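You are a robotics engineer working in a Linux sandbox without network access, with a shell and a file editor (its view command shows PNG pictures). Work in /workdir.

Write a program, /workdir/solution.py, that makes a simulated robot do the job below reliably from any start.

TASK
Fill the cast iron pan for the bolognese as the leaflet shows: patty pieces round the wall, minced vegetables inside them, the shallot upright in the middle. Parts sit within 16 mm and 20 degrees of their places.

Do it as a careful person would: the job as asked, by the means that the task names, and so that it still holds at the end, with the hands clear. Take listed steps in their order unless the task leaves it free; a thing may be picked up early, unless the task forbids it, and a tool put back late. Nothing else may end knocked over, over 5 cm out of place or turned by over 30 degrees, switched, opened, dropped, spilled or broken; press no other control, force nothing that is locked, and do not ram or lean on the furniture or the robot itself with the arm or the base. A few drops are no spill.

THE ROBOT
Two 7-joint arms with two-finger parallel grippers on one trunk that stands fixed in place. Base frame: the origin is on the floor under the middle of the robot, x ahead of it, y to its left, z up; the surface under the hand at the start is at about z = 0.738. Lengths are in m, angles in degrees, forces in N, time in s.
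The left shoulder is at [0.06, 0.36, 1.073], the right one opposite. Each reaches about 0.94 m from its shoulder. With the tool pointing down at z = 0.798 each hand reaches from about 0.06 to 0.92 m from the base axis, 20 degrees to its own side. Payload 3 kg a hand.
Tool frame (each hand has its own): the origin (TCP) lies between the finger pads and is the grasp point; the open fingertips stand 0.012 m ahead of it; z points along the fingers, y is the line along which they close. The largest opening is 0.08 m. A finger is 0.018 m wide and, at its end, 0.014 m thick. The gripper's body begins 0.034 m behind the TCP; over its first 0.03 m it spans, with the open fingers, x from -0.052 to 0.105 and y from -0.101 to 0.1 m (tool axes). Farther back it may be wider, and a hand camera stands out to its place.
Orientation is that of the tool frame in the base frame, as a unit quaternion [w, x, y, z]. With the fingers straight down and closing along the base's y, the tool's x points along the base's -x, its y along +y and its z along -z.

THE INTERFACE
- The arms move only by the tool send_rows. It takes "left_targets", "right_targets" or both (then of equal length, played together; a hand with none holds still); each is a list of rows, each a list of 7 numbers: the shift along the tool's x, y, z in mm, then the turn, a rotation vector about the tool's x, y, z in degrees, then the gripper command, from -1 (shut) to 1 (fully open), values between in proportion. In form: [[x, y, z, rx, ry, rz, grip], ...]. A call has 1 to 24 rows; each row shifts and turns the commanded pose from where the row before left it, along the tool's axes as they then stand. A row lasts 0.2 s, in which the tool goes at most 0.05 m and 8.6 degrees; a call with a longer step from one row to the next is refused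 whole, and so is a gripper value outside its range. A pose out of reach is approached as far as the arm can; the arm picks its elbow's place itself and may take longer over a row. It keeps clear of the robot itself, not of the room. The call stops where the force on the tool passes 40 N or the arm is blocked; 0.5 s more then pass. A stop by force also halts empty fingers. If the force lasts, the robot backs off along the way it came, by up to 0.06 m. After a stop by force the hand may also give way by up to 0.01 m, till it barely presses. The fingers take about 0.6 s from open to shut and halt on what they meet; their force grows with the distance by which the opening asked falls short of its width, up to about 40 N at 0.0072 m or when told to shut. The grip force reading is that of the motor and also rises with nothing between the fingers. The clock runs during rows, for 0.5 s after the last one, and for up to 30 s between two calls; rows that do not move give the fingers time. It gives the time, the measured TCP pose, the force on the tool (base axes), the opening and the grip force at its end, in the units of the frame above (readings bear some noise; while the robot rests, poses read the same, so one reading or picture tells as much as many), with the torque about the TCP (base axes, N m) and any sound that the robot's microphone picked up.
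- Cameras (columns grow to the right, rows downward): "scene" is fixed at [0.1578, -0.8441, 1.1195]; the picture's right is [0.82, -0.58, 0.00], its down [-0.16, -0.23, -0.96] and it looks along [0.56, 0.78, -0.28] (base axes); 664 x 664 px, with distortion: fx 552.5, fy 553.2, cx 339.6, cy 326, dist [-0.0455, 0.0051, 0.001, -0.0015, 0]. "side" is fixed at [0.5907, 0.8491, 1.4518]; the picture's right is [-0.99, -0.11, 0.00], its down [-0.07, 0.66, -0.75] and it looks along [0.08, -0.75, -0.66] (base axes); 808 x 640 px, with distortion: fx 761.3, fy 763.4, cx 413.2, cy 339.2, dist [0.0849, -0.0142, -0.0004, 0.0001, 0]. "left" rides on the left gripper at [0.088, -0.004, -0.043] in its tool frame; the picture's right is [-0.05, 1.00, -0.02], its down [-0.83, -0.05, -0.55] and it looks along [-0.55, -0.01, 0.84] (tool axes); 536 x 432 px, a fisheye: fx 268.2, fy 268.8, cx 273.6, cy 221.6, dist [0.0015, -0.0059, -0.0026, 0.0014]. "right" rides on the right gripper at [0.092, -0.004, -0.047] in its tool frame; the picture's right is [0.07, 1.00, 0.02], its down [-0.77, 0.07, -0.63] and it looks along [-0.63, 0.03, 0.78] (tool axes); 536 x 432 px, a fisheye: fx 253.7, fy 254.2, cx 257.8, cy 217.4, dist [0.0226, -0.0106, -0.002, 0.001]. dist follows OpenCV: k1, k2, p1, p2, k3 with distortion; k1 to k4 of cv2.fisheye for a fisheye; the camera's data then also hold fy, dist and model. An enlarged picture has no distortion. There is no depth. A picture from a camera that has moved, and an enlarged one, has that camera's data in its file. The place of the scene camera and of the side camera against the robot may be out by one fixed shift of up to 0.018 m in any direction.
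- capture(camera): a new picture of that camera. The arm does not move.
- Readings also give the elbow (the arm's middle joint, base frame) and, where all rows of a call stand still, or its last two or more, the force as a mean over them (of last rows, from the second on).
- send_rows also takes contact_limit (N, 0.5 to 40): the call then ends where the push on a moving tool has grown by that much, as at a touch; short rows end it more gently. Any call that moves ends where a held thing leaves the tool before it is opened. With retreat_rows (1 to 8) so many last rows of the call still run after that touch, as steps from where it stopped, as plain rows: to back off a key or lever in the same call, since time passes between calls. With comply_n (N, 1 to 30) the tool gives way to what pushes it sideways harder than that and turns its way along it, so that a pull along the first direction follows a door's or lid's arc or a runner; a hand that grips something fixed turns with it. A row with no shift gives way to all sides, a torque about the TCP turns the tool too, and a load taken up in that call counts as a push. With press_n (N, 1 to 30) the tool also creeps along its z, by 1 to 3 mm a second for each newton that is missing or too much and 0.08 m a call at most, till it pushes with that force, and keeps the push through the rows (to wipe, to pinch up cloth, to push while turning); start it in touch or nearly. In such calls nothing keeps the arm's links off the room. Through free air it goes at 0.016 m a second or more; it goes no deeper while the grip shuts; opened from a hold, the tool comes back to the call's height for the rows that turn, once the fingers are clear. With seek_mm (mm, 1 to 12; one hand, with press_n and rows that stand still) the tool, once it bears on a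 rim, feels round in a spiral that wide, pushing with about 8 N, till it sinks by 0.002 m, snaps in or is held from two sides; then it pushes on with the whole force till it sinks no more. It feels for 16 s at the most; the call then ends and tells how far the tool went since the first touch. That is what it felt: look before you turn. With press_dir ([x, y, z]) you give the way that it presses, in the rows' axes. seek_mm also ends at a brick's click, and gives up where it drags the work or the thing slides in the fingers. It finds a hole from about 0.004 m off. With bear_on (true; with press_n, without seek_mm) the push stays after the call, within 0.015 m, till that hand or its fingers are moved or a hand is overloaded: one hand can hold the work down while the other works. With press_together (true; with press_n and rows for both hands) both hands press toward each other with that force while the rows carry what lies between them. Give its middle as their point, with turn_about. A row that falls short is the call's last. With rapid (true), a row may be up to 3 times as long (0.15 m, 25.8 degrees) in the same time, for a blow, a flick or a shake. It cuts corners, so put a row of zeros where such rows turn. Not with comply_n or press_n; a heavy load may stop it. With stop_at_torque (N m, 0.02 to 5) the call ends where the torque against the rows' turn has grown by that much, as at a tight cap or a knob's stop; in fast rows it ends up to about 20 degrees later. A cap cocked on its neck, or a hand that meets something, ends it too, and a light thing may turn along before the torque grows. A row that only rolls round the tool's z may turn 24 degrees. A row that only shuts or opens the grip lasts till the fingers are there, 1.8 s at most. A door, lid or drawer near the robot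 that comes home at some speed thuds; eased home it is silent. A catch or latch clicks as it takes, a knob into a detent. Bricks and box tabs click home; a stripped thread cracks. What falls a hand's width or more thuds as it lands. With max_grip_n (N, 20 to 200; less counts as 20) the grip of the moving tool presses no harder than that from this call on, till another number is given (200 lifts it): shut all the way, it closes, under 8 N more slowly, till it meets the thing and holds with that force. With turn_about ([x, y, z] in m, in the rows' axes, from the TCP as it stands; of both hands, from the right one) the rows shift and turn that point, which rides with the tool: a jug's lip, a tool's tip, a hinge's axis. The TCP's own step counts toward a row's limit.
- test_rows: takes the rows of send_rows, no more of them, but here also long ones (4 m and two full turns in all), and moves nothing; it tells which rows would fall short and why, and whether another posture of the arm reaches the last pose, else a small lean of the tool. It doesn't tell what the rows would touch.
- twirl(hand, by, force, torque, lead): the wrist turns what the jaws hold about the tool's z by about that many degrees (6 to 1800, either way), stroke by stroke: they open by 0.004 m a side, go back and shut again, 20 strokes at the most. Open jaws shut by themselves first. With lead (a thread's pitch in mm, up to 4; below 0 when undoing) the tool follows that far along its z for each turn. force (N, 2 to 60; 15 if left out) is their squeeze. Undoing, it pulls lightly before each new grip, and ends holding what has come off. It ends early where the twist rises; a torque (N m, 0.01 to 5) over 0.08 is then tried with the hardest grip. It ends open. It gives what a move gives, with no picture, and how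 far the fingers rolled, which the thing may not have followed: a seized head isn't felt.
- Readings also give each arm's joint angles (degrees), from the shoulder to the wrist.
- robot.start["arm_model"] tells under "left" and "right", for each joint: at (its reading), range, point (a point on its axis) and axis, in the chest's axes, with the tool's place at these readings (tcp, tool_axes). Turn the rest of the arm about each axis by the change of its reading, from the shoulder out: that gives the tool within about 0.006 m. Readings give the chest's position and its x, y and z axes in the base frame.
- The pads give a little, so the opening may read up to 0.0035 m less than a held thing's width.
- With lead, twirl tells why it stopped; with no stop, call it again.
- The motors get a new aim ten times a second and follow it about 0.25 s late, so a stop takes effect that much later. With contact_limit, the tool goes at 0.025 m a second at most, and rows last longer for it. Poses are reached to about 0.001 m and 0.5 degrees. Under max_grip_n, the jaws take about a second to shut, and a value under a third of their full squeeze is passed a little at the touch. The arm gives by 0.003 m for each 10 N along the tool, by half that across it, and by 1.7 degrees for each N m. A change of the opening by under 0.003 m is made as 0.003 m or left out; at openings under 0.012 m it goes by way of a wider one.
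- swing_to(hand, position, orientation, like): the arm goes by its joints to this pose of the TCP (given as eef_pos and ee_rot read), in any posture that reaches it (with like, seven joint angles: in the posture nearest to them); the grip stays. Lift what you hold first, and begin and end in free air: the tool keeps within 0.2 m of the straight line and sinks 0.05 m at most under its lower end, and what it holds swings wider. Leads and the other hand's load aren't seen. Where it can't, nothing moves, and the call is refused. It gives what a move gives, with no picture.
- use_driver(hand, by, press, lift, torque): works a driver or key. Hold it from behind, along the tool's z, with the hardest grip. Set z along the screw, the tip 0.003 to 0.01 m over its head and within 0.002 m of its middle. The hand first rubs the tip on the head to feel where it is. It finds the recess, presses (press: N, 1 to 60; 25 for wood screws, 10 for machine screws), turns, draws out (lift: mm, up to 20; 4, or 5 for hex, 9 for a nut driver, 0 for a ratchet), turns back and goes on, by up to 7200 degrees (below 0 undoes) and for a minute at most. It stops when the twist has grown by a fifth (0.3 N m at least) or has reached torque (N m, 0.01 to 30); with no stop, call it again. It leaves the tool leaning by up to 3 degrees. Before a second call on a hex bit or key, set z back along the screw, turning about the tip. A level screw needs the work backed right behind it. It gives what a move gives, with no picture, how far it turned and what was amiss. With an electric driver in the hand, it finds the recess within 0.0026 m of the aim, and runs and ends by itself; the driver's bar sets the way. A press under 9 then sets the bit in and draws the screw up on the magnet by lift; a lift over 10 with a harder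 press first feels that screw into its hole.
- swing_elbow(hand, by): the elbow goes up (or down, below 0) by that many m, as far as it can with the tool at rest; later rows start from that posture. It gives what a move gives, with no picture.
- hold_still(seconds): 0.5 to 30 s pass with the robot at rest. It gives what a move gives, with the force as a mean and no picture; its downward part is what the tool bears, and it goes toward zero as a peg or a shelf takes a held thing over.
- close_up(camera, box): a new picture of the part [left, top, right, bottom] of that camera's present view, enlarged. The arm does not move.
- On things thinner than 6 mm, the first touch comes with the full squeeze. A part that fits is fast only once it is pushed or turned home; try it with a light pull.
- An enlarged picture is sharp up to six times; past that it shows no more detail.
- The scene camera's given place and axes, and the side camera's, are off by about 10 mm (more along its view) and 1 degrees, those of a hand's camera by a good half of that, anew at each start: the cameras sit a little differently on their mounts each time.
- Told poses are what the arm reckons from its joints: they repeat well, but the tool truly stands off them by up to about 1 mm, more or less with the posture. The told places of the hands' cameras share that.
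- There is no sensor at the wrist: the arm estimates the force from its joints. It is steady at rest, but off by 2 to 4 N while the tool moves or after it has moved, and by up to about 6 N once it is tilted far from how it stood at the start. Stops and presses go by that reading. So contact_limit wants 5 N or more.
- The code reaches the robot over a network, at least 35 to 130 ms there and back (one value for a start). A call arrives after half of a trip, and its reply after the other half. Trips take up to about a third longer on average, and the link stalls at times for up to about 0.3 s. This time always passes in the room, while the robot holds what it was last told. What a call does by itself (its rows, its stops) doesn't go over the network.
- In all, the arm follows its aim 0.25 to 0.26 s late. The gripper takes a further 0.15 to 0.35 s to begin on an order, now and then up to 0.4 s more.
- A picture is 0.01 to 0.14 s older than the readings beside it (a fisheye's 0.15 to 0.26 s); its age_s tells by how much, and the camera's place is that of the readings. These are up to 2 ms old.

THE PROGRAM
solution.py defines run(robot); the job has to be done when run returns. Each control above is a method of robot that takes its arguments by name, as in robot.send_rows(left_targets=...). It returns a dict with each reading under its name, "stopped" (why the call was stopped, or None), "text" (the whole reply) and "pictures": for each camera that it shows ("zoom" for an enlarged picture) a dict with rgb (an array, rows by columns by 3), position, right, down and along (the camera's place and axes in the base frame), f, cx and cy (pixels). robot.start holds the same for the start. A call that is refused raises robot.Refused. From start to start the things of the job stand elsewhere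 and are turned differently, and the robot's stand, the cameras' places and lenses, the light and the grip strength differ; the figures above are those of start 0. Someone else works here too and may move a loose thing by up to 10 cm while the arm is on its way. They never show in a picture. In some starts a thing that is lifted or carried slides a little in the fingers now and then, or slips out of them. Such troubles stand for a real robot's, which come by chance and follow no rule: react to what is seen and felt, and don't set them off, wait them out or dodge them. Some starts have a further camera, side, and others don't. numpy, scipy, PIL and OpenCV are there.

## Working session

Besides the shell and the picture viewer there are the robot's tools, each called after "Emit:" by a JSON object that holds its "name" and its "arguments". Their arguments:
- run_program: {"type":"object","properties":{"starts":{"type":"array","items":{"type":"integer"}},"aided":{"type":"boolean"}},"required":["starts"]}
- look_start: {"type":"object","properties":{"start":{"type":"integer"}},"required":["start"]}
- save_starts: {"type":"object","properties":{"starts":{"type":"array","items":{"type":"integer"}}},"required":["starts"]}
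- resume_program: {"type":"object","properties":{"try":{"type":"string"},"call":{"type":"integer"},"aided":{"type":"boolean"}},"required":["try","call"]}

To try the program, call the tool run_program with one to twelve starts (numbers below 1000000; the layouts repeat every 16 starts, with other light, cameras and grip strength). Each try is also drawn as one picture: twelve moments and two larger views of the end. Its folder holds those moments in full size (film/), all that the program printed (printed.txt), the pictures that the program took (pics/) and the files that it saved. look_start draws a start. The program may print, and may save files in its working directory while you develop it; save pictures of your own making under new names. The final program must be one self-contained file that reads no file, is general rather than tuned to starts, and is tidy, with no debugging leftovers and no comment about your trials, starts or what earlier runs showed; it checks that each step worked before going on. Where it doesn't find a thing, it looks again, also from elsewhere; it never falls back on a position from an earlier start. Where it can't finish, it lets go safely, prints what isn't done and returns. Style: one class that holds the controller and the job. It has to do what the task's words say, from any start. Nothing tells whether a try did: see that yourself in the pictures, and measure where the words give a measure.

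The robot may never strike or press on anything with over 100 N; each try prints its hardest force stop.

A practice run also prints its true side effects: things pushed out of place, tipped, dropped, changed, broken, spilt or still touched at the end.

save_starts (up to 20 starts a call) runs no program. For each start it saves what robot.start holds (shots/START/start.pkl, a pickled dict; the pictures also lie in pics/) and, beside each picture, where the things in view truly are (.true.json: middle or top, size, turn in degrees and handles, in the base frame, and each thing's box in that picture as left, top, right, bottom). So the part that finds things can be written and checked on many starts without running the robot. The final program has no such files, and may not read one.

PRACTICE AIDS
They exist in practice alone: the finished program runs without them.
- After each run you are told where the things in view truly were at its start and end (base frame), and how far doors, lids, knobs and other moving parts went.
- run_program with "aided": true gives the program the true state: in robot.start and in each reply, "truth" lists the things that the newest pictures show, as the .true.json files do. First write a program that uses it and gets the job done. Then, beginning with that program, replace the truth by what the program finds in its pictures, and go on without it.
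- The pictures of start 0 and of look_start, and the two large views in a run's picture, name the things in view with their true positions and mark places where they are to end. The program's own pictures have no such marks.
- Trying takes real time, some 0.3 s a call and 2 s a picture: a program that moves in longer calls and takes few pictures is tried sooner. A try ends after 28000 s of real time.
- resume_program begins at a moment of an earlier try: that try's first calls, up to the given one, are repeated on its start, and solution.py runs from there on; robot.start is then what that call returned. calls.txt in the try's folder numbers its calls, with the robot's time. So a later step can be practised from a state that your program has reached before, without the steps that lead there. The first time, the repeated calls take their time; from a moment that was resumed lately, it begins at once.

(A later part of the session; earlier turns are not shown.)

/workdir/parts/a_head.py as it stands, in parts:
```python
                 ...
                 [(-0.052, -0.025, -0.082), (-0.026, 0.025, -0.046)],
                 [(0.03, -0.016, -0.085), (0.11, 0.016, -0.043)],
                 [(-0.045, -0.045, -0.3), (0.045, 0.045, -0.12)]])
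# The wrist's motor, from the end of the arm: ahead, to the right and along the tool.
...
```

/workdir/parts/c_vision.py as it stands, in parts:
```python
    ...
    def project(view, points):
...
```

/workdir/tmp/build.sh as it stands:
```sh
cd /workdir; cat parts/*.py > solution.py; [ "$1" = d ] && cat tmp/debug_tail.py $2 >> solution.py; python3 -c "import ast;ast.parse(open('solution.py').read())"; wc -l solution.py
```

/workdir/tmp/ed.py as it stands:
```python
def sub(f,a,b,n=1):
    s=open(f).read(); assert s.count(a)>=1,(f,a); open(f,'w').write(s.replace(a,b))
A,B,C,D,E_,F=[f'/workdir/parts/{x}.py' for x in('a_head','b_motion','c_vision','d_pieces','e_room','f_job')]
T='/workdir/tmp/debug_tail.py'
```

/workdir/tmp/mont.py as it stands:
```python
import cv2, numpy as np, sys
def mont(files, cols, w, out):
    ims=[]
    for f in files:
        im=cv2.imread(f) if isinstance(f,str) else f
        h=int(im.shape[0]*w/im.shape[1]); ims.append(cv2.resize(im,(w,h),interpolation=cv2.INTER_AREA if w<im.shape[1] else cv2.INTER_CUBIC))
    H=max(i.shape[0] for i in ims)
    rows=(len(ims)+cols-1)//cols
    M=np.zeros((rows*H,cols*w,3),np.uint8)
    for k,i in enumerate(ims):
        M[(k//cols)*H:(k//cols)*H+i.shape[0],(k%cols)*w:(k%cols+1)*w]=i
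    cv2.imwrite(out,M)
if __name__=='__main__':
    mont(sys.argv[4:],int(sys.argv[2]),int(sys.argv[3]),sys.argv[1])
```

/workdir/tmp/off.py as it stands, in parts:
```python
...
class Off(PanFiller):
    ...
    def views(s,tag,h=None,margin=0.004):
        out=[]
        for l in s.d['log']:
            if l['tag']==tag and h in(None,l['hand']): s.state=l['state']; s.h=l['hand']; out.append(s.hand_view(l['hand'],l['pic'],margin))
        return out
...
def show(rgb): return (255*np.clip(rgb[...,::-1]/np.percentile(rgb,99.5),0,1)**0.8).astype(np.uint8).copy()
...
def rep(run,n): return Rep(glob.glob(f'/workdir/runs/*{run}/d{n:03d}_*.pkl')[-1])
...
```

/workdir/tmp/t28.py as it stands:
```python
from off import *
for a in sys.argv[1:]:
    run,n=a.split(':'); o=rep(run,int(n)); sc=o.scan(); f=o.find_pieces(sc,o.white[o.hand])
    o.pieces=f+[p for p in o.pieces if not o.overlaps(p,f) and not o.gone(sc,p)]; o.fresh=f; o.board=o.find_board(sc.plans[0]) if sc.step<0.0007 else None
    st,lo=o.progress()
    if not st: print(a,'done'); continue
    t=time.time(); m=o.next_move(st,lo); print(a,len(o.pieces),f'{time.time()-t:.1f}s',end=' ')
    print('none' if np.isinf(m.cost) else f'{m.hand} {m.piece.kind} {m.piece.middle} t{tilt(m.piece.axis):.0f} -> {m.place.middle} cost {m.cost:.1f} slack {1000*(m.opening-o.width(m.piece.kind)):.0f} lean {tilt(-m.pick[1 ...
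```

View /workdir/tmp/a.png

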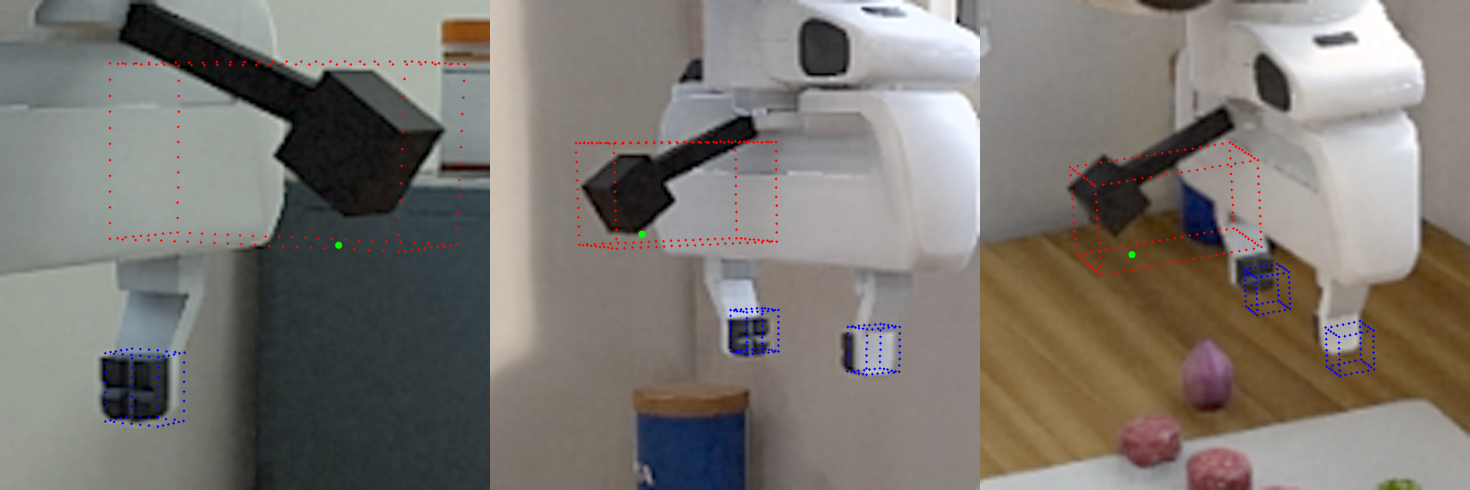

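```bash
cd /workdir/tmp; python3 - <<'E'
from ed import *
sub(A,'''                 [(0.03, -0.016, -0.085), (0.11, 0.016, -0.043)],
''','''                 [(0.07, -0.016, -0.066), (0.098, 0.016, -0.047)],
                 [(0.03, -0.016, -0.09), (0.113, 0.016, -0.066)],
''')
E
python3 t28.py 208:72 209:74 214:83; python3 t29.py | tail -1; export OMP_NUM_THREADS=1 OPENBLAS_NUM_THREADS=1; python3 t15.py 170 168
cat > t31.py <<'E'
from off import *
ims=[]
for r in('208','210','211','212','217','220'):
    o=rep(r,1); o.leaflet=c=rep(r,2).leaflet; v=o.views[0]
    g=c.foot+np.arange(c.half,-c.half,-0.0007)[None,:,None]*c.axes[0]+np.arange(1.45*c.half,0,-0.0007)[:,None,None]*c.axes[1]
    ims.append(show(cv2.remap(v.rgb,o.project(v,g),None,cv2.INTER_CUBIC)))
mont(ims,3,500,'a.png')
E
python3 t31.py
```

```text
208:72 17 4.3s left carrot [0.92 0.42 0.75] t28 -> [0.7  0.05 0.75] cost 21.7 slack 12 lean 26/33 off [0.37 2.53 9.15]
209:74 17 3.1s left onion [0.87 0.06 0.76] t0 -> [ 0.44 -0.27  0.76] cost 36.4 slack 12 lean 33/33 off [-3.27  5.66  9.5 ]
214:83 17 3.5s left carrot [0.92 0.18 0.75] t0 -> [ 0.47 -0.1   0.75] cost 31.6 slack 12 lean 36/36 off [0.  0.  9.5]
38.35794795304622 (np.float64(0.04234904101970742), np.float64(29.99999999999998), array([-3.44,  4.91,  9.5 ]))
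170 13s rpa2/0 lpa3/6 rpa5/18 lpa2/0 rpa2/6 lpa3/0 rpa5/6 lpa6/24 rpa5/12 lpa2/0 lca3/18 rce0/0 lon3/0 rca1/6 lce2/12 ron4/6 lsh21/39
168 9s rpa5/12 lpa3/12 rpa5/18 lpa3/0 rpa5/12 lpa5/6 rpa5/18 lpa4/0 rpa3/12 lpa7/24 rca1/12 rce0/6 ron0/0 lca3/24 lce5/6 lon10/24 lsh5/24
```

View /workdir/tmp/a.png

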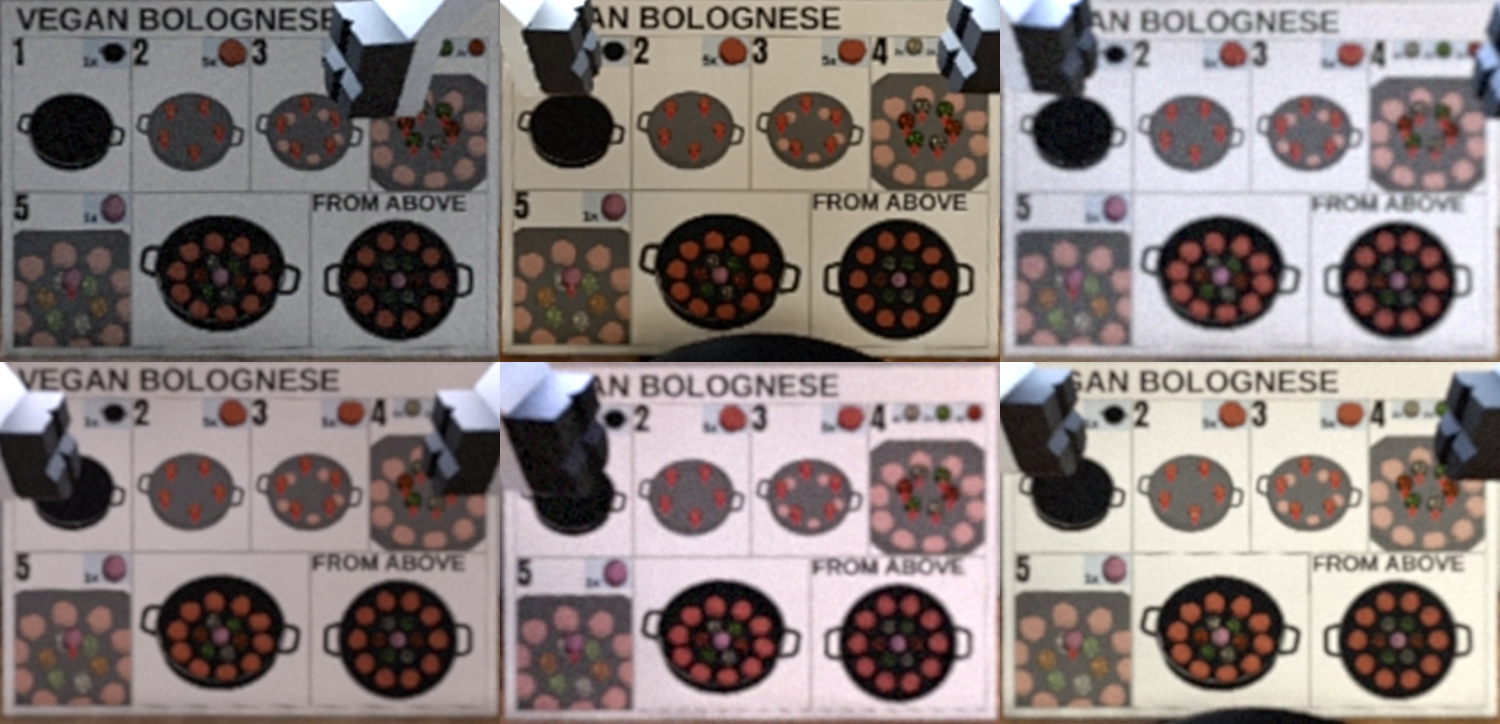

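```bash
cd /workdir; sh tmp/build.sh d; python3 -m pyflakes solution.py 2>/dev/null | head
```

```text
1404 solution.py
```

Emit:
{"name": "run_program", "arguments": {"starts": [224,225,227,229,230,231,232,234,237,238,239,241]}}

```text
start 224: the program ran to its end; ended at 1185 s after 745 calls; force stops 0; side effects: portion carrot broken; picture: runs/019_start224/film.png
truly, at the start (base frame, m): cast iron pan middle [0.706, 0.001, 0.768], turned -88.0 degrees; patty piece middle [0.675, -0.286, 0.76], turned 136.0 degrees; patty piece middle [0.632, 0.412, 0.755], turned -105.0 degrees; patty piece middle [0.55, -0.252, 0.76], turned -131.0 degrees; patty piece middle [0.641, 0.331, 0.76], turned 45.0 degrees; patty piece middle [0.822, -0.355, 0.76], turned 150.0 degrees; patty piece middle [0.624, 0.263, 0.76], turned -9.0 degrees; patty piece middle [0.783, -0.475, 0.75], turned -161.0 degrees; patty piece middle [0.739, 0.45, 0.76], turned 69.0 degrees; patty piece middle [0.681, -0.412, 0.76], turned -92.0 degrees; patty piece middle [0.731, 0.291, 0.76], turned -134.0 degrees; minced carrot portion middle [0.684, -0.233, 0.759], turned -32.0 degrees; minced celery portion middle [0.915, 0.314, 0.759], turned -111.0 degrees; minced onion portion middle [0.607, -0.419, 0.759], turned -66.0 degrees; minced carrot portion middle [0.923, 0.416, 0.754], turned 1.0 degrees; minced celery portion middle [0.838, 0.167, 0.753], turned 89.0 degrees
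truly, at the end (base frame, m): cast iron pan middle [0.706, 0.001, 0.768], turned -88.0 degrees; patty piece middle [0.61, -0.034, 0.755], turned 116.0 degrees; patty piece middle [0.642, 0.081, 0.755], turned -150.0 degrees; patty piece middle [0.647, -0.088, 0.755], turned -91.0 degrees; patty piece middle [0.705, 0.1, 0.755], turned 23.0 degrees; patty piece middle [0.708, -0.105, 0.755], turned 141.0 degrees; patty piece middle [0.767, 0.083, 0.755], turned -69.0 degrees; patty piece middle [0.807, -0.033, 0.755], turned -111.0 degrees; patty piece middle [0.807, 0.031, 0.755], turned 19.0 degrees; patty piece middle [0.772, -0.088, 0.755], turned -74.0 degrees; patty piece middle [0.605, 0.028, 0.755], turned -165.0 degrees; minced carrot portion middle [0.708, -0.048, 0.754], turned -25.0 degrees; minced celery portion middle [0.664, 0.022, 0.754], turned 10.0 degrees; minced onion portion middle [0.748, 0.021, 0.754], turned -105.0 degrees; minced carrot portion middle [0.707, 0.044, 0.754], turned 75.0 degrees; minced celery portion middle [0.75, -0.026, 0.754], turned 15.0 degrees
Trying again: the patty is no longer where it was seen
Trying again: no piece can be brought to an open place
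The pan is filled.

start 225: the program crashed; ended at 677 s after 424 calls; force stops 0; side effects: none; picture: runs/019_start225/film.png
truly, at the start (base frame, m): cast iron pan middle [0.658, -0.194, 0.777], turned -94.0 degrees; patty piece middle [0.525, -0.611, 0.768], turned 64.0 degrees; patty piece middle [0.565, 0.025, 0.768], turned -136.0 degrees; patty piece middle [0.64, -0.555, 0.768], turned 100.0 degrees; patty piece middle [0.527, 0.109, 0.768], turned -143.0 degrees; patty piece middle [0.672, -0.646, 0.768], turned 25.0 degrees; patty piece middle [0.648, 0.088, 0.768], turned -171.0 degrees; patty piece middle [0.777, -0.621, 0.768], turned 51.0 degrees; patty piece middle [0.642, 0.161, 0.768], turned -108.0 degrees; patty piece middle [0.639, -0.444, 0.768], turned -126.0 degrees; patty piece middle [0.628, 0.239, 0.768], turned 72.0 degrees; minced carrot portion middle [0.821, -0.487, 0.767], turned -32.0 degrees; minced celery portion middle [0.727, 0.067, 0.767], turned 15.0 degrees; minced onion portion middle [0.808, -0.546, 0.767], turned -22.0 degrees; minced carrot portion middle [0.746, -0.542, 0.767], turned 46.0 degrees; minced celery portion middle [0.861, 0.128, 0.757], turned -175.0 degrees
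truly, at the end (base frame, m): cast iron pan middle [0.658, -0.194, 0.777], turned -94.0 degrees; patty piece middle [0.759, -0.168, 0.763], turned -46.0 degrees; patty piece middle [0.559, -0.151, 0.763], turned -147.0 degrees; patty piece middle [0.712, -0.281, 0.763], turned 129.0 degrees; patty piece middle [0.527, 0.109, 0.768], turned -143.0 degrees; patty piece middle [0.726, -0.111, 0.763], turned 55.0 degrees; patty piece middle [0.669, -0.084, 0.763], turned 178.0 degrees; patty piece middle [0.754, -0.234, 0.763], turned 82.0 degrees; patty piece middle [0.601, -0.102, 0.763], turned -128.0 degrees; patty piece middle [0.649, -0.3, 0.763], turned -6.0 degrees; patty piece middle [0.555, -0.218, 0.763], turned 33.0 degrees; minced carrot portion middle [0.821, -0.487, 0.767], turned -32.0 degrees; minced celery portion middle [0.727, 0.067, 0.767], turned 15.0 degrees; minced onion portion middle [0.808, -0.546, 0.767], turned -22.0 degrees; minced carrot portion middle [0.746, -0.542, 0.767], turned 46.0 degrees; minced celery portion middle [0.861, 0.128, 0.757], turned -175.0 degrees
 the right hand did not get there: out of reach
Trying again: the right hand did not get there: out of reach
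Trying again: the right hand did not get there: out of reach
Trying again: the right hand did not get there: out of reach
solution.py:527: RuntimeWarning: invalid value encountered in divide
  depth = span / np.maximum(span + shift * step, 0.1 * span)
Traceback (most recent call last):
  File "solution.py", line 1402, in run
    _D = Debug(robot); _D.run()
                       ~~~~~~^^
  File "solution.py", line 1328, in run
    self.fill()
    ~~~~~~~~~^^
  File "solution.py", line 1316, in fill
    self.advance()
    ~~~~~~~~~~~~^^
  File "solution.py", line 1301, in advance
    self.look(move.hand, move.piece.middle, NEAR, self.to_polar(move.hand, *move.pick)[5])
    ~~~~~~~~~^^^^^^^^^^^^^^^^^^^^^^^^^^^^^^^^^^^^^^^^^^^^^^^^^^^^^^^^^^^^^^^^^^^^^^^^^^^^^
  File "solution.py", line 1164, in look
    found = self.find_pieces(scan, self.white[hand])
  File "solution.py", line 1369, in find_pieces
    t = _time.process_time(); f = super().find_pieces(scan, white)
                                  ~~~~~~~~~~~~~~~~~~~^^^^^^^^^^^^^
  File "solution.py", line 812, in find_pieces
    fits = [self.fit_piece(scan, piece) for piece in self.pieces if piece not in hidden]
            ~~~~~~~~~~~~~~^^^^^^^^^^^^^
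  File "solution.py", line 751, in fit_piece
    piece = shifted(least_squares(lambda x: np.concatenate(misfits_mm(x)), np.zeros(5),
                    ~~~~~~~~~~~~~^^^^^^^^^^^^^^^^^^^^^^^^^^^^^^^^^^^^^^^^^^^^^^^^^^^^^^
ValueError: Residuals are not finite in the initial point.

start 227: the program crashed; ended at 576 s after 355 calls; force stops 0; side effects: none; picture: runs/019_start227/film.png
truly, at the start (base frame, m): cast iron pan middle [0.739, -0.146, 0.761], turned -72.0 degrees; patty piece middle [0.632, -0.492, 0.754], turned 66.0 degrees; patty piece middle [0.524, 0.265, 0.754], turned 94.0 degrees; patty piece middle [0.711, -0.587, 0.754], turned -117.0 degrees; patty piece middle [0.556, 0.127, 0.754], turned 108.0 degrees; patty piece middle [0.905, -0.491, 0.754], turned 128.0 degrees; patty piece middle [0.55, 0.022, 0.749], turned -157.0 degrees; patty piece middle [0.718, -0.501, 0.754], turned -160.0 degrees; patty piece middle [0.668, 0.27, 0.754], turned -86.0 degrees; patty piece middle [0.637, -0.446, 0.754], turned -112.0 degrees; patty piece middle [0.664, 0.089, 0.754], turned -55.0 degrees; minced carrot portion middle [0.786, 0.214, 0.753], turned 33.0 degrees; minced celery portion middle [0.844, -0.461, 0.753], turned 28.0 degrees; minced onion portion middle [0.738, -0.35, 0.748], turned -93.0 degrees; minced carrot portion middle [0.718, 0.271, 0.753], turned -180.0 degrees; minced celery portion middle [0.793, -0.539, 0.753], turned 21.0 degrees
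truly, at the end (base frame, m): cast iron pan middle [0.739, -0.146, 0.761], turned -72.0 degrees; patty piece middle [0.837, -0.146, 0.749], turned 165.0 degrees; patty piece middle [0.524, 0.265, 0.754], turned 94.0 degrees; patty piece middle [0.768, -0.055, 0.749], turned -77.0 degrees; patty piece middle [0.641, -0.151, 0.749], turned -24.0 degrees; patty piece middle [0.905, -0.491, 0.754], turned 128.0 degrees; patty piece middle [0.55, 0.022, 0.749], turned -157.0 degrees; patty piece middle [0.658, -0.205, 0.749], turned -141.0 degrees; patty piece middle [0.657, -0.09, 0.749], turned -116.0 degrees; patty piece middle [0.771, -0.242, 0.749], turned -93.0 degrees; patty piece middle [0.706, -0.055, 0.749], turned -55.0 degrees; minced carrot portion middle [0.786, 0.214, 0.753], turned 33.0 degrees; minced celery portion middle [0.844, -0.461, 0.753], turned 28.0 degrees; minced onion portion middle [0.738, -0.35, 0.748], turned -93.0 degrees; minced carrot portion middle [0.718, 0.271, 0.753], turned -180.0 degrees; minced celery portion middle [0.793, -0.539, 0.753], turned 21.0 degrees
 the right hand did not get there: out of reach
Trying again: the right hand did not get there: out of reach
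Trying again: the right hand did not get there: out of reach
Trying again: the right hand did not get there: out of reach
solution.py:527: RuntimeWarning: invalid value encountered in divide
  depth = span / np.maximum(span + shift * step, 0.1 * span)
Traceback (most recent call last):
  File "solution.py", line 1402, in run
    _D = Debug(robot); _D.run()
                       ~~~~~~^^
  File "solution.py", line 1328, in run
    self.fill()
    ~~~~~~~~~^^
  File "solution.py", line 1316, in fill
    self.advance()
    ~~~~~~~~~~~~^^
  File "solution.py", line 1301, in advance
    self.look(move.hand, move.piece.middle, NEAR, self.to_polar(move.hand, *move.pick)[5])
    ~~~~~~~~~^^^^^^^^^^^^^^^^^^^^^^^^^^^^^^^^^^^^^^^^^^^^^^^^^^^^^^^^^^^^^^^^^^^^^^^^^^^^^
  File "solution.py", line 1164, in look
    found = self.find_pieces(scan, self.white[hand])
  File "solution.py", line 1369, in find_pieces
    t = _time.process_time(); f = super().find_pieces(scan, white)
                                  ~~~~~~~~~~~~~~~~~~~^^^^^^^^^^^^^
  File "solution.py", line 812, in find_pieces
    fits = [self.fit_piece(scan, piece) for piece in self.pieces if piece not in hidden]
            ~~~~~~~~~~~~~~^^^^^^^^^^^^^
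  File "solution.py", line 751, in fit_piece
    piece = shifted(least_squares(lambda x: np.concatenate(misfits_mm(x)), np.zeros(5),
                    ~~~~~~~~~~~~~^^^^^^^^^^^^^^^^^^^^^^^^^^^^^^^^^^^^^^^^^^^^^^^^^^^^^^
ValueError: Residuals are not finite in the initial point.

start 229: the program ran to its end; ended at 1079 s after 729 calls; force stops 0; side effects: none; picture: runs/019_start229/film.png
truly, at the start (base frame, m): cast iron pan middle [0.669, -0.013, 0.766], turned -83.0 degrees; patty piece middle [0.847, -0.302, 0.759], turned -84.0 degrees; patty piece middle [0.535, 0.372, 0.759], turned -62.0 degrees; patty piece middle [0.704, -0.41, 0.759], turned 122.0 degrees; patty piece middle [0.514, 0.278, 0.759], turned -54.0 degrees; patty piece middle [0.656, -0.374, 0.759], turned 44.0 degrees; patty piece middle [0.554, 0.208, 0.759], turned -61.0 degrees; patty piece middle [0.615, -0.41, 0.759], turned -37.0 degrees; patty piece middle [0.647, 0.386, 0.759], turned 20.0 degrees; patty piece middle [0.891, -0.368, 0.759], turned 172.0 degrees; patty piece middle [0.639, 0.204, 0.759], turned -118.0 degrees; minced carrot portion middle [0.743, 0.426, 0.758], turned 3.0 degrees; minced celery portion middle [0.703, -0.332, 0.758], turned 83.0 degrees; minced onion portion middle [0.727, -0.225, 0.758], turned -59.0 degrees; minced carrot portion middle [0.8, 0.415, 0.758], turned 105.0 degrees; minced celery portion middle [0.789, 0.234, 0.758], turned 174.0 degrees
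truly, at the end (base frame, m): cast iron pan middle [0.669, -0.013, 0.766], turned -83.0 degrees; patty piece middle [0.763, -0.033, 0.754], turned -62.0 degrees; patty piece middle [0.574, 0.003, 0.754], turned -102.0 degrees; patty piece middle [0.622, -0.098, 0.754], turned 152.0 degrees; patty piece middle [0.659, 0.08, 0.754], turned -95.0 degrees; patty piece middle [0.735, -0.085, 0.754], turned 73.0 degrees; patty piece middle [0.602, 0.055, 0.754], turned -82.0 degrees; patty piece middle [0.585, -0.055, 0.754], turned 1.0 degrees; patty piece middle [0.715, 0.068, 0.754], turned -40.0 degrees; patty piece middle [0.68, -0.109, 0.754], turned 101.0 degrees; patty piece middle [0.755, 0.024, 0.754], turned -168.0 degrees; minced carrot portion middle [0.662, 0.029, 0.753], turned -27.0 degrees; minced celery portion middle [0.71, -0.031, 0.753], turned 113.0 degrees; minced onion portion middle [0.703, 0.011, 0.753], turned -69.0 degrees; minced carrot portion middle [0.674, -0.056, 0.753], turned 75.0 degrees; minced celery portion middle [0.629, 0.001, 0.753], turned 143.0 degrees
The pan is filled.

start 230: the program ran to its end; ended at 1213 s after 795 calls; force stops 0; side effects: none; picture: runs/019_start230/film.png
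truly, at the start (base frame, m): cast iron pan middle [0.687, -0.111, 0.772], turned -77.0 degrees; patty piece middle [0.599, -0.327, 0.763], turned 64.0 degrees; patty piece middle [0.698, 0.135, 0.763], turned 95.0 degrees; patty piece middle [0.65, -0.365, 0.763], turned -151.0 degrees; patty piece middle [0.654, 0.278, 0.763], turned 42.0 degrees; patty piece middle [0.638, -0.424, 0.763], turned 40.0 degrees; patty piece middle [0.597, 0.179, 0.763], turned 131.0 degrees; patty piece middle [0.79, -0.557, 0.763], turned 83.0 degrees; patty piece middle [0.739, 0.306, 0.763], turned 163.0 degrees; patty piece middle [0.696, -0.424, 0.763], turned -84.0 degrees; patty piece middle [0.765, 0.163, 0.763], turned 80.0 degrees; minced carrot portion middle [0.813, -0.469, 0.762], turned -166.0 degrees; minced celery portion middle [0.672, -0.543, 0.762], turned -46.0 degrees; minced onion portion middle [0.628, -0.545, 0.762], turned 56.0 degrees; minced carrot portion middle [0.924, 0.185, 0.752], turned -17.0 degrees; minced celery portion middle [0.816, 0.325, 0.762], turned 54.0 degrees
truly, at the end (base frame, m): cast iron pan middle [0.687, -0.111, 0.772], turned -77.0 degrees; patty piece middle [0.646, -0.211, 0.759], turned 75.0 degrees; patty piece middle [0.581, -0.102, 0.759], turned 65.0 degrees; patty piece middle [0.595, -0.166, 0.759], turned -96.0 degrees; patty piece middle [0.606, -0.044, 0.759], turned 12.0 degrees; patty piece middle [0.709, -0.215, 0.759], turned 100.0 degrees; patty piece middle [0.662, -0.008, 0.759], turned 121.0 degrees; patty piece middle [0.767, -0.182, 0.759], turned 113.0 degrees; patty piece middle [0.729, -0.015, 0.759], turned 143.0 degrees; patty piece middle [0.794, -0.122, 0.759], turned -55.0 degrees; patty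 piece middle [0.778, -0.058, 0.759], turned 60.0 degrees; minced carrot portion middle [0.697, -0.158, 0.758], turned -136.0 degrees; minced celery portion middle [0.73, -0.126, 0.758], turned -6.0 degrees; minced onion portion middle [0.653, -0.144, 0.758], turned 95.0 degrees; minced carrot portion middle [0.675, -0.065, 0.758], turned -36.0 degrees; minced celery portion middle [0.639, -0.1, 0.758], turned 15.0 degrees
Trying again: the patty is no longer where it was seen
The pan is filled.

start 231: the program ran to its end; ended at 1094 s after 737 calls; force stops 0; side effects: none; picture: runs/019_start231/film.png
truly, at the start (base frame, m): cast iron pan middle [0.632, -0.037, 0.772], turned -92.0 degrees; patty piece middle [0.442, -0.429, 0.765], turned 124.0 degrees; patty piece middle [0.547, 0.417, 0.765], turned -58.0 degrees; patty piece middle [0.701, -0.404, 0.765], turned -176.0 degrees; patty piece middle [0.636, 0.398, 0.765], turned -89.0 degrees; patty piece middle [0.552, -0.289, 0.765], turned 161.0 degrees; patty piece middle [0.625, 0.355, 0.765], turned 6.0 degrees; patty piece middle [0.666, -0.326, 0.765], turned 76.0 degrees; patty piece middle [0.605, 0.206, 0.765], turned -134.0 degrees; patty piece middle [0.539, -0.227, 0.765], turned -17.0 degrees; patty piece middle [0.523, 0.306, 0.765], turned -65.0 degrees; minced carrot portion middle [0.789, -0.328, 0.764], turned 99.0 degrees; minced celery portion middle [0.577, -0.363, 0.764], turned 177.0 degrees; minced onion portion middle [0.569, -0.448, 0.764], turned 5.0 degrees; minced carrot portion middle [0.735, 0.436, 0.755], turned -17.0 degrees; minced celery portion middle [0.826, 0.363, 0.764], turned -141.0 degrees
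truly, at the end (base frame, m): cast iron pan middle [0.632, -0.037, 0.772], turned -92.0 degrees; patty piece middle [0.573, -0.109, 0.761], turned -175.0 degrees; patty piece middle [0.581, 0.043, 0.761], turned -98.0 degrees; patty piece middle [0.627, -0.129, 0.761], turned -156.0 degrees; patty piece middle [0.688, 0.036, 0.761], turned -109.0 degrees; patty piece middle [0.54, -0.061, 0.761], turned -178.0 degrees; patty piece middle [0.721, -0.01, 0.761], turned -24.0 degrees; patty piece middle [0.682, -0.112, 0.761], turned 95.0 degrees; patty piece middle [0.634, 0.059, 0.761], turned -144.0 degrees; patty piece middle [0.72, -0.069, 0.761], turned 73.0 degrees; patty piece middle [0.543, -0.002, 0.761], turned -95.0 degrees; minced carrot portion middle [0.63, -0.078, 0.76], turned 168.0 degrees; minced celery portion middle [0.666, -0.058, 0.76], turned -123.0 degrees; minced onion portion middle [0.594, -0.056, 0.76], turned 45.0 degrees; minced carrot portion middle [0.632, 0.006, 0.76], turned -27.0 degrees; minced celery portion middle [0.596, -0.012, 0.76], turned 178.0 degrees
The pan is filled.

start 232: the program ran to its end; ended at 1094 s after 727 calls; force stops 0; side effects: none; picture: runs/019_start232/film.png
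truly, at the start (base frame, m): cast iron pan middle [0.683, -0.066, 0.769], turned -84.0 degrees; patty piece middle [0.543, -0.299, 0.761], turned 41.0 degrees; patty piece middle [0.655, 0.384, 0.761], turned -82.0 degrees; patty piece middle [0.504, -0.483, 0.761], turned -59.0 degrees; patty piece middle [0.679, 0.254, 0.761], turned -69.0 degrees; patty piece middle [0.6, -0.442, 0.761], turned -104.0 degrees; patty piece middle [0.616, 0.182, 0.761], turned -139.0 degrees; patty piece middle [0.589, -0.495, 0.761], turned -90.0 degrees; patty piece middle [0.752, 0.282, 0.761], turned 67.0 degrees; patty piece middle [0.733, -0.525, 0.761], turned 87.0 degrees; patty piece middle [0.707, 0.194, 0.761], turned 61.0 degrees; minced carrot portion middle [0.515, -0.332, 0.76], turned -32.0 degrees; minced celery portion middle [0.614, -0.362, 0.76], turned -178.0 degrees; minced onion portion middle [0.826, -0.397, 0.75], turned 14.0 degrees; minced carrot portion middle [0.862, 0.162, 0.76], turned -157.0 degrees; minced celery portion middle [0.848, 0.314, 0.76], turned 22.0 degrees
truly, at the end (base frame, m): cast iron pan middle [0.683, -0.066, 0.769], turned -84.0 degrees; patty piece middle [0.632, -0.154, 0.756], turned 51.0 degrees; patty piece middle [0.616, 0.011, 0.756], turned -112.0 degrees; patty piece middle [0.751, -0.144, 0.756], turned 21.0 degrees; patty piece middle [0.775, -0.025, 0.756], turned -109.0 degrees; patty piece middle [0.696, -0.171, 0.756], turned -53.0 degrees; patty piece middle [0.674, 0.038, 0.756], turned -147.0 degrees; patty piece middle [0.785, -0.089, 0.756], turned 10.0 degrees; patty piece middle [0.736, 0.023, 0.756], turned 46.0 degrees; patty piece middle [0.591, -0.106, 0.756], turned 127.0 degrees; patty piece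 middle [0.587, -0.043, 0.756], turned 30.0 degrees; minced carrot portion middle [0.687, -0.112, 0.755], turned 18.0 degrees; minced celery portion middle [0.724, -0.085, 0.755], turned -157.0 degrees; minced onion portion middle [0.648, -0.096, 0.755], turned -26.0 degrees; minced carrot portion middle [0.679, -0.019, 0.755], turned -118.0 degrees; minced celery portion middle [0.643, -0.046, 0.755], turned -7.0 degrees
The pan is filled.

start 234: the program ran to its end; ended at 1126 s after 723 calls; force stops 0; side effects: none; picture: runs/019_start234/film.png
truly, at the start (base frame, m): cast iron pan middle [0.684, -0.076, 0.772], turned -89.0 degrees; patty piece middle [0.685, -0.378, 0.764], turned 12.0 degrees; patty piece middle [0.62, 0.344, 0.764], turned 147.0 degrees; patty piece middle [0.469, -0.41, 0.764], turned -129.0 degrees; patty piece middle [0.713, 0.144, 0.764], turned -58.0 degrees; patty piece middle [0.623, -0.3, 0.764], turned -48.0 degrees; patty piece middle [0.616, 0.134, 0.764], turned 122.0 degrees; patty piece middle [0.553, -0.492, 0.764], turned -107.0 degrees; patty piece middle [0.588, 0.165, 0.764], turned 117.0 degrees; patty piece middle [0.529, -0.311, 0.764], turned 56.0 degrees; patty piece middle [0.687, 0.357, 0.764], turned -94.0 degrees; minced carrot portion middle [0.854, 0.145, 0.763], turned -35.0 degrees; minced celery portion middle [0.737, -0.455, 0.763], turned -61.0 degrees; minced onion portion middle [0.756, 0.246, 0.763], turned -10.0 degrees; minced carrot portion middle [0.687, -0.467, 0.763], turned -34.0 degrees; minced celery portion middle [0.864, 0.318, 0.763], turned 1.0 degrees
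truly, at the end (base frame, m): cast iron pan middle [0.684, -0.076, 0.772], turned -89.0 degrees; patty piece middle [0.778, -0.105, 0.76], turned 33.0 degrees; patty piece middle [0.622, 0.002, 0.76], turned 116.0 degrees; patty piece middle [0.745, -0.156, 0.76], turned -68.0 degrees; patty piece middle [0.68, 0.022, 0.76], turned -67.0 degrees; patty piece middle [0.686, -0.176, 0.76], turned -16.0 degrees; patty piece middle [0.773, -0.044, 0.76], turned -118.0 degrees; patty piece middle [0.591, -0.109, 0.76], turned -66.0 degrees; patty piece middle [0.583, -0.047, 0.76], turned 115.0 degrees; patty piece middle [0.627, -0.157, 0.76], turned 75.0 degrees; patty piece middle [0.737, 0.002, 0.76], turned -114.0 degrees; minced carrot portion middle [0.682, -0.032, 0.759], turned 45.0 degrees; minced celery portion middle [0.721, -0.098, 0.759], turned -22.0 degrees; minced onion portion middle [0.721, -0.054, 0.759], turned -41.0 degrees; minced carrot portion middle [0.684, -0.121, 0.759], turned -4.0 degrees; minced celery portion middle [0.643, -0.056, 0.759], turned 91.0 degrees
The pan is filled.

start 237: the program ran to its end; ended at 1141 s after 744 calls; force stops 0; side effects: none; picture: runs/019_start237/film.png
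truly, at the start (base frame, m): cast iron pan middle [0.662, -0.061, 0.76], turned -85.0 degrees; patty piece middle [0.652, -0.302, 0.753], turned -151.0 degrees; patty piece middle [0.621, 0.336, 0.753], turned 163.0 degrees; patty piece middle [0.62, -0.431, 0.753], turned 54.0 degrees; patty piece middle [0.553, 0.188, 0.753], turned -27.0 degrees; patty piece middle [0.577, -0.496, 0.753], turned 106.0 degrees; patty piece middle [0.676, 0.177, 0.753], turned 113.0 degrees; patty piece middle [0.793, -0.314, 0.753], turned 53.0 degrees; patty piece middle [0.65, 0.225, 0.753], turned -68.0 degrees; patty piece middle [0.652, -0.481, 0.753], turned 18.0 degrees; patty piece middle [0.479, 0.224, 0.743], turned 12.0 degrees; minced carrot portion middle [0.576, -0.339, 0.752], turned 100.0 degrees; minced celery portion middle [0.78, -0.427, 0.752], turned -153.0 degrees; minced onion portion middle [0.842, -0.402, 0.752], turned 93.0 degrees; minced carrot portion middle [0.762, 0.17, 0.752], turned 112.0 degrees; minced celery portion middle [0.816, 0.262, 0.742], turned -154.0 degrees
truly, at the end (base frame, m): cast iron pan middle [0.662, -0.061, 0.76], turned -85.0 degrees; patty piece middle [0.615, -0.144, 0.748], turned -131.0 degrees; patty piece middle [0.711, 0.019, 0.748], turned 94.0 degrees; patty piece middle [0.724, -0.131, 0.748], turned 134.0 degrees; patty piece middle [0.572, -0.042, 0.748], turned -46.0 degrees; patty piece middle [0.753, -0.082, 0.748], turned 137.0 degrees; patty piece middle [0.751, -0.024, 0.748], turned 62.0 degrees; patty piece middle [0.671, -0.156, 0.748], turned 63.0 degrees; patty piece middle [0.599, 0.008, 0.748], turned -88.0 degrees; patty piece middle [0.578, -0.099, 0.748], turned 57.0 degrees; patty piece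 middle [0.652, 0.031, 0.748], turned -48.0 degrees; minced carrot portion middle [0.666, -0.103, 0.747], turned 120.0 degrees; minced celery portion middle [0.701, -0.079, 0.747], turned -122.0 degrees; minced onion portion middle [0.627, -0.086, 0.747], turned 174.0 degrees; minced carrot portion middle [0.658, -0.02, 0.747], turned 105.0 degrees; minced celery portion middle [0.622, -0.045, 0.747], turned -175.0 degrees
Trying again: the fingers did not get down beside the patty
The pan is filled.

start 238: the program ran to its end; ended at 1098 s after 712 calls; force stops 0; side effects: none; picture: runs/019_start238/film.png
truly, at the start (base frame, m): cast iron pan middle [0.723, -0.09, 0.776], turned -96.0 degrees; patty piece middle [0.906, -0.355, 0.768], turned -31.0 degrees; patty piece middle [0.642, 0.338, 0.768], turned 68.0 degrees; patty piece middle [0.674, -0.418, 0.768], turned 109.0 degrees; patty piece middle [0.591, 0.25, 0.768], turned 108.0 degrees; patty piece middle [0.749, -0.517, 0.768], turned -14.0 degrees; patty piece middle [0.588, 0.161, 0.768], turned -139.0 degrees; patty piece middle [0.634, -0.373, 0.768], turned -67.0 degrees; patty piece middle [0.682, 0.129, 0.768], turned 165.0 degrees; patty piece middle [0.718, -0.317, 0.768], turned 22.0 degrees; patty piece middle [0.651, 0.198, 0.768], turned -112.0 degrees; minced carrot portion middle [0.745, 0.259, 0.767], turned -51.0 degrees; minced celery portion middle [0.816, 0.286, 0.767], turned -45.0 degrees; minced onion portion middle [0.663, -0.542, 0.767], turned 24.0 degrees; minced carrot portion middle [0.692, -0.502, 0.767], turned 12.0 degrees; minced celery portion middle [0.759, 0.394, 0.758], turned -72.0 degrees
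truly, at the end (base frame, m): cast iron pan middle [0.723, -0.09, 0.776], turned -96.0 degrees; patty piece middle [0.773, -0.176, 0.763], turned -81.0 degrees; patty piece middle [0.733, 0.006, 0.763], turned 49.0 degrees; patty piece middle [0.713, -0.187, 0.763], turned 130.0 degrees; patty piece middle [0.628, -0.111, 0.763], turned 82.0 degrees; patty piece middle [0.787, -0.018, 0.763], turned -3.0 degrees; patty piece middle [0.633, -0.049, 0.763], turned -159.0 degrees; patty piece middle [0.815, -0.13, 0.763], turned 32.0 degrees; patty piece middle [0.818, -0.069, 0.763], turned -145.0 degrees; patty piece middle [0.657, -0.163, 0.763], turned 33.0 degrees; patty piece middle [0.675, -0.005, 0.763], turned -93.0 degrees; minced carrot portion middle [0.728, -0.047, 0.763], turned -71.0 degrees; minced celery portion middle [0.688, -0.064, 0.763], turned -74.0 degrees; minced onion portion middle [0.763, -0.072, 0.763], turned 63.0 degrees; minced carrot portion middle [0.718, -0.134, 0.763], turned 42.0 degrees; minced celery portion middle [0.759, -0.118, 0.763], turned -53.0 degrees
Trying again: the patty is no longer where it was seen
The pan is filled.

start 239: the program ran to its end; ended at 1137 s after 776 calls; force stops 0; side effects: none; picture: runs/019_start239/film.png
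truly, at the start (base frame, m): cast iron pan middle [0.697, 0.0, 0.758], turned -92.0 degrees; patty piece middle [0.8, -0.322, 0.751], turned 132.0 degrees; patty piece middle [0.632, 0.376, 0.751], turned 16.0 degrees; patty piece middle [0.889, -0.359, 0.751], turned -69.0 degrees; patty piece middle [0.69, 0.311, 0.751], turned -149.0 degrees; patty piece middle [0.633, -0.421, 0.751], turned 60.0 degrees; patty piece middle [0.547, 0.207, 0.746], turned 122.0 degrees; patty piece middle [0.822, -0.205, 0.751], turned 10.0 degrees; patty piece middle [0.59, 0.313, 0.751], turned 53.0 degrees; patty piece middle [0.668, -0.381, 0.751], turned 52.0 degrees; patty piece middle [0.608, 0.238, 0.751], turned -170.0 degrees; minced carrot portion middle [0.786, 0.347, 0.751], turned -170.0 degrees; minced celery portion middle [0.732, -0.301, 0.751], turned -10.0 degrees; minced onion portion middle [0.88, -0.268, 0.751], turned 42.0 degrees; minced carrot portion middle [0.736, 0.486, 0.74], turned -155.0 degrees; minced celery portion middle [0.807, 0.388, 0.751], turned -69.0 degrees
truly, at the end (base frame, m): cast iron pan middle [0.697, 0.0, 0.758], turned -92.0 degrees; patty piece middle [0.606, -0.025, 0.746], turned 163.0 degrees; patty piece middle [0.609, 0.031, 0.746], turned -23.0 degrees; patty piece middle [0.788, -0.035, 0.746], turned -49.0 degrees; patty piece middle [0.756, 0.074, 0.746], turned -169.0 degrees; patty piece middle [0.749, -0.082, 0.746], turned 121.0 degrees; patty piece middle [0.79, 0.027, 0.746], turned 69.0 degrees; patty piece middle [0.692, -0.098, 0.746], turned 19.0 degrees; patty piece middle [0.644, 0.079, 0.746], turned 4.0 degrees; patty piece middle [0.639, -0.072, 0.746], turned 83.0 degrees; patty piece middle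 [0.699, 0.099, 0.746], turned 160.0 degrees; minced carrot portion middle [0.695, -0.044, 0.745], turned 156.0 degrees; minced celery portion middle [0.734, -0.023, 0.745], turned 21.0 degrees; minced onion portion middle [0.659, -0.02, 0.745], turned -29.0 degrees; minced carrot portion middle [0.699, 0.042, 0.745], turned 175.0 degrees; minced celery portion middle [0.661, 0.022, 0.745], turned -109.0 degrees
The pan is filled.

start 241: the program ran to its end; ended at 662 s after 419 calls; force stops 0; side effects: none; picture: runs/019_start241/film.png
truly, at the start (base frame, m): cast iron pan middle [0.658, -0.195, 0.777], turned -94.0 degrees; patty piece middle [0.525, -0.611, 0.768], turned 64.0 degrees; patty piece middle [0.565, 0.025, 0.768], turned -136.0 degrees; patty piece middle [0.64, -0.556, 0.768], turned 100.0 degrees; patty piece middle [0.527, 0.108, 0.768], turned -143.0 degrees; patty piece middle [0.672, -0.647, 0.768], turned 25.0 degrees; patty piece middle [0.648, 0.088, 0.768], turned -171.0 degrees; patty piece middle [0.777, -0.621, 0.768], turned 51.0 degrees; patty piece middle [0.642, 0.161, 0.768], turned -108.0 degrees; patty piece middle [0.639, -0.445, 0.768], turned -126.0 degrees; patty piece middle [0.628, 0.238, 0.768], turned 72.0 degrees; minced carrot portion middle [0.821, -0.488, 0.767], turned -32.0 degrees; minced celery portion middle [0.727, 0.066, 0.767], turned 15.0 degrees; minced onion portion middle [0.808, -0.546, 0.767], turned -22.0 degrees; minced carrot portion middle [0.745, -0.543, 0.767], turned 46.0 degrees; minced celery portion middle [0.861, 0.127, 0.757], turned -175.0 degrees
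truly, at the end (base frame, m): cast iron pan middle [0.658, -0.195, 0.777], turned -94.0 degrees; patty piece middle [0.725, -0.116, 0.763], turned -6.0 degrees; patty piece middle [0.666, -0.085, 0.763], turned -136.0 degrees; patty piece middle [0.713, -0.284, 0.763], turned 150.0 degrees; patty piece middle [0.557, -0.158, 0.763], turned -164.0 degrees; patty piece middle [0.758, -0.235, 0.763], turned 75.0 degrees; patty piece middle [0.648, 0.088, 0.768], turned -171.0 degrees; patty piece middle [0.65, -0.3, 0.763], turned 60.0 degrees; patty piece middle [0.599, -0.105, 0.763], turned -128.0 degrees; patty piece middle [0.765, -0.167, 0.763], turned -36.0 degrees; patty piece middle [0.561, -0.219, 0.763], turned 32.0 degrees; minced carrot portion middle [0.821, -0.488, 0.767], turned -32.0 degrees; minced celery portion middle [0.727, 0.066, 0.767], turned 15.0 degrees; minced onion portion middle [0.808, -0.546, 0.767], turned -22.0 degrees; minced carrot portion middle [0.745, -0.543, 0.767], turned 46.0 degrees; minced celery portion middle [0.861, 0.127, 0.757], turned -175.0 degrees
Trying again: the right hand did not get there: out of reach
Trying again: the right hand did not get there: out of reach
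Trying again: the right hand did not get there: out of reach
Trying again: the right hand did not get there: out of reach
Trying again: the right hand did not get there: out of reach
Trying again: the right hand did not get there: out of reach
Trying again: the right hand did not get there: out of reach
Trying again: the right hand did not get there: out of reach
Trying again: the right hand did not get there: out of reach
Trying again: the right hand did not get there: out of reach
Trying again: the right hand did not get there: out of reach
Trying again: the right hand did not get there: out of reach
Not done: the pan still lacks 1 patty, 2 carrot, 2 celery, 2 onion, 1 shallot
```

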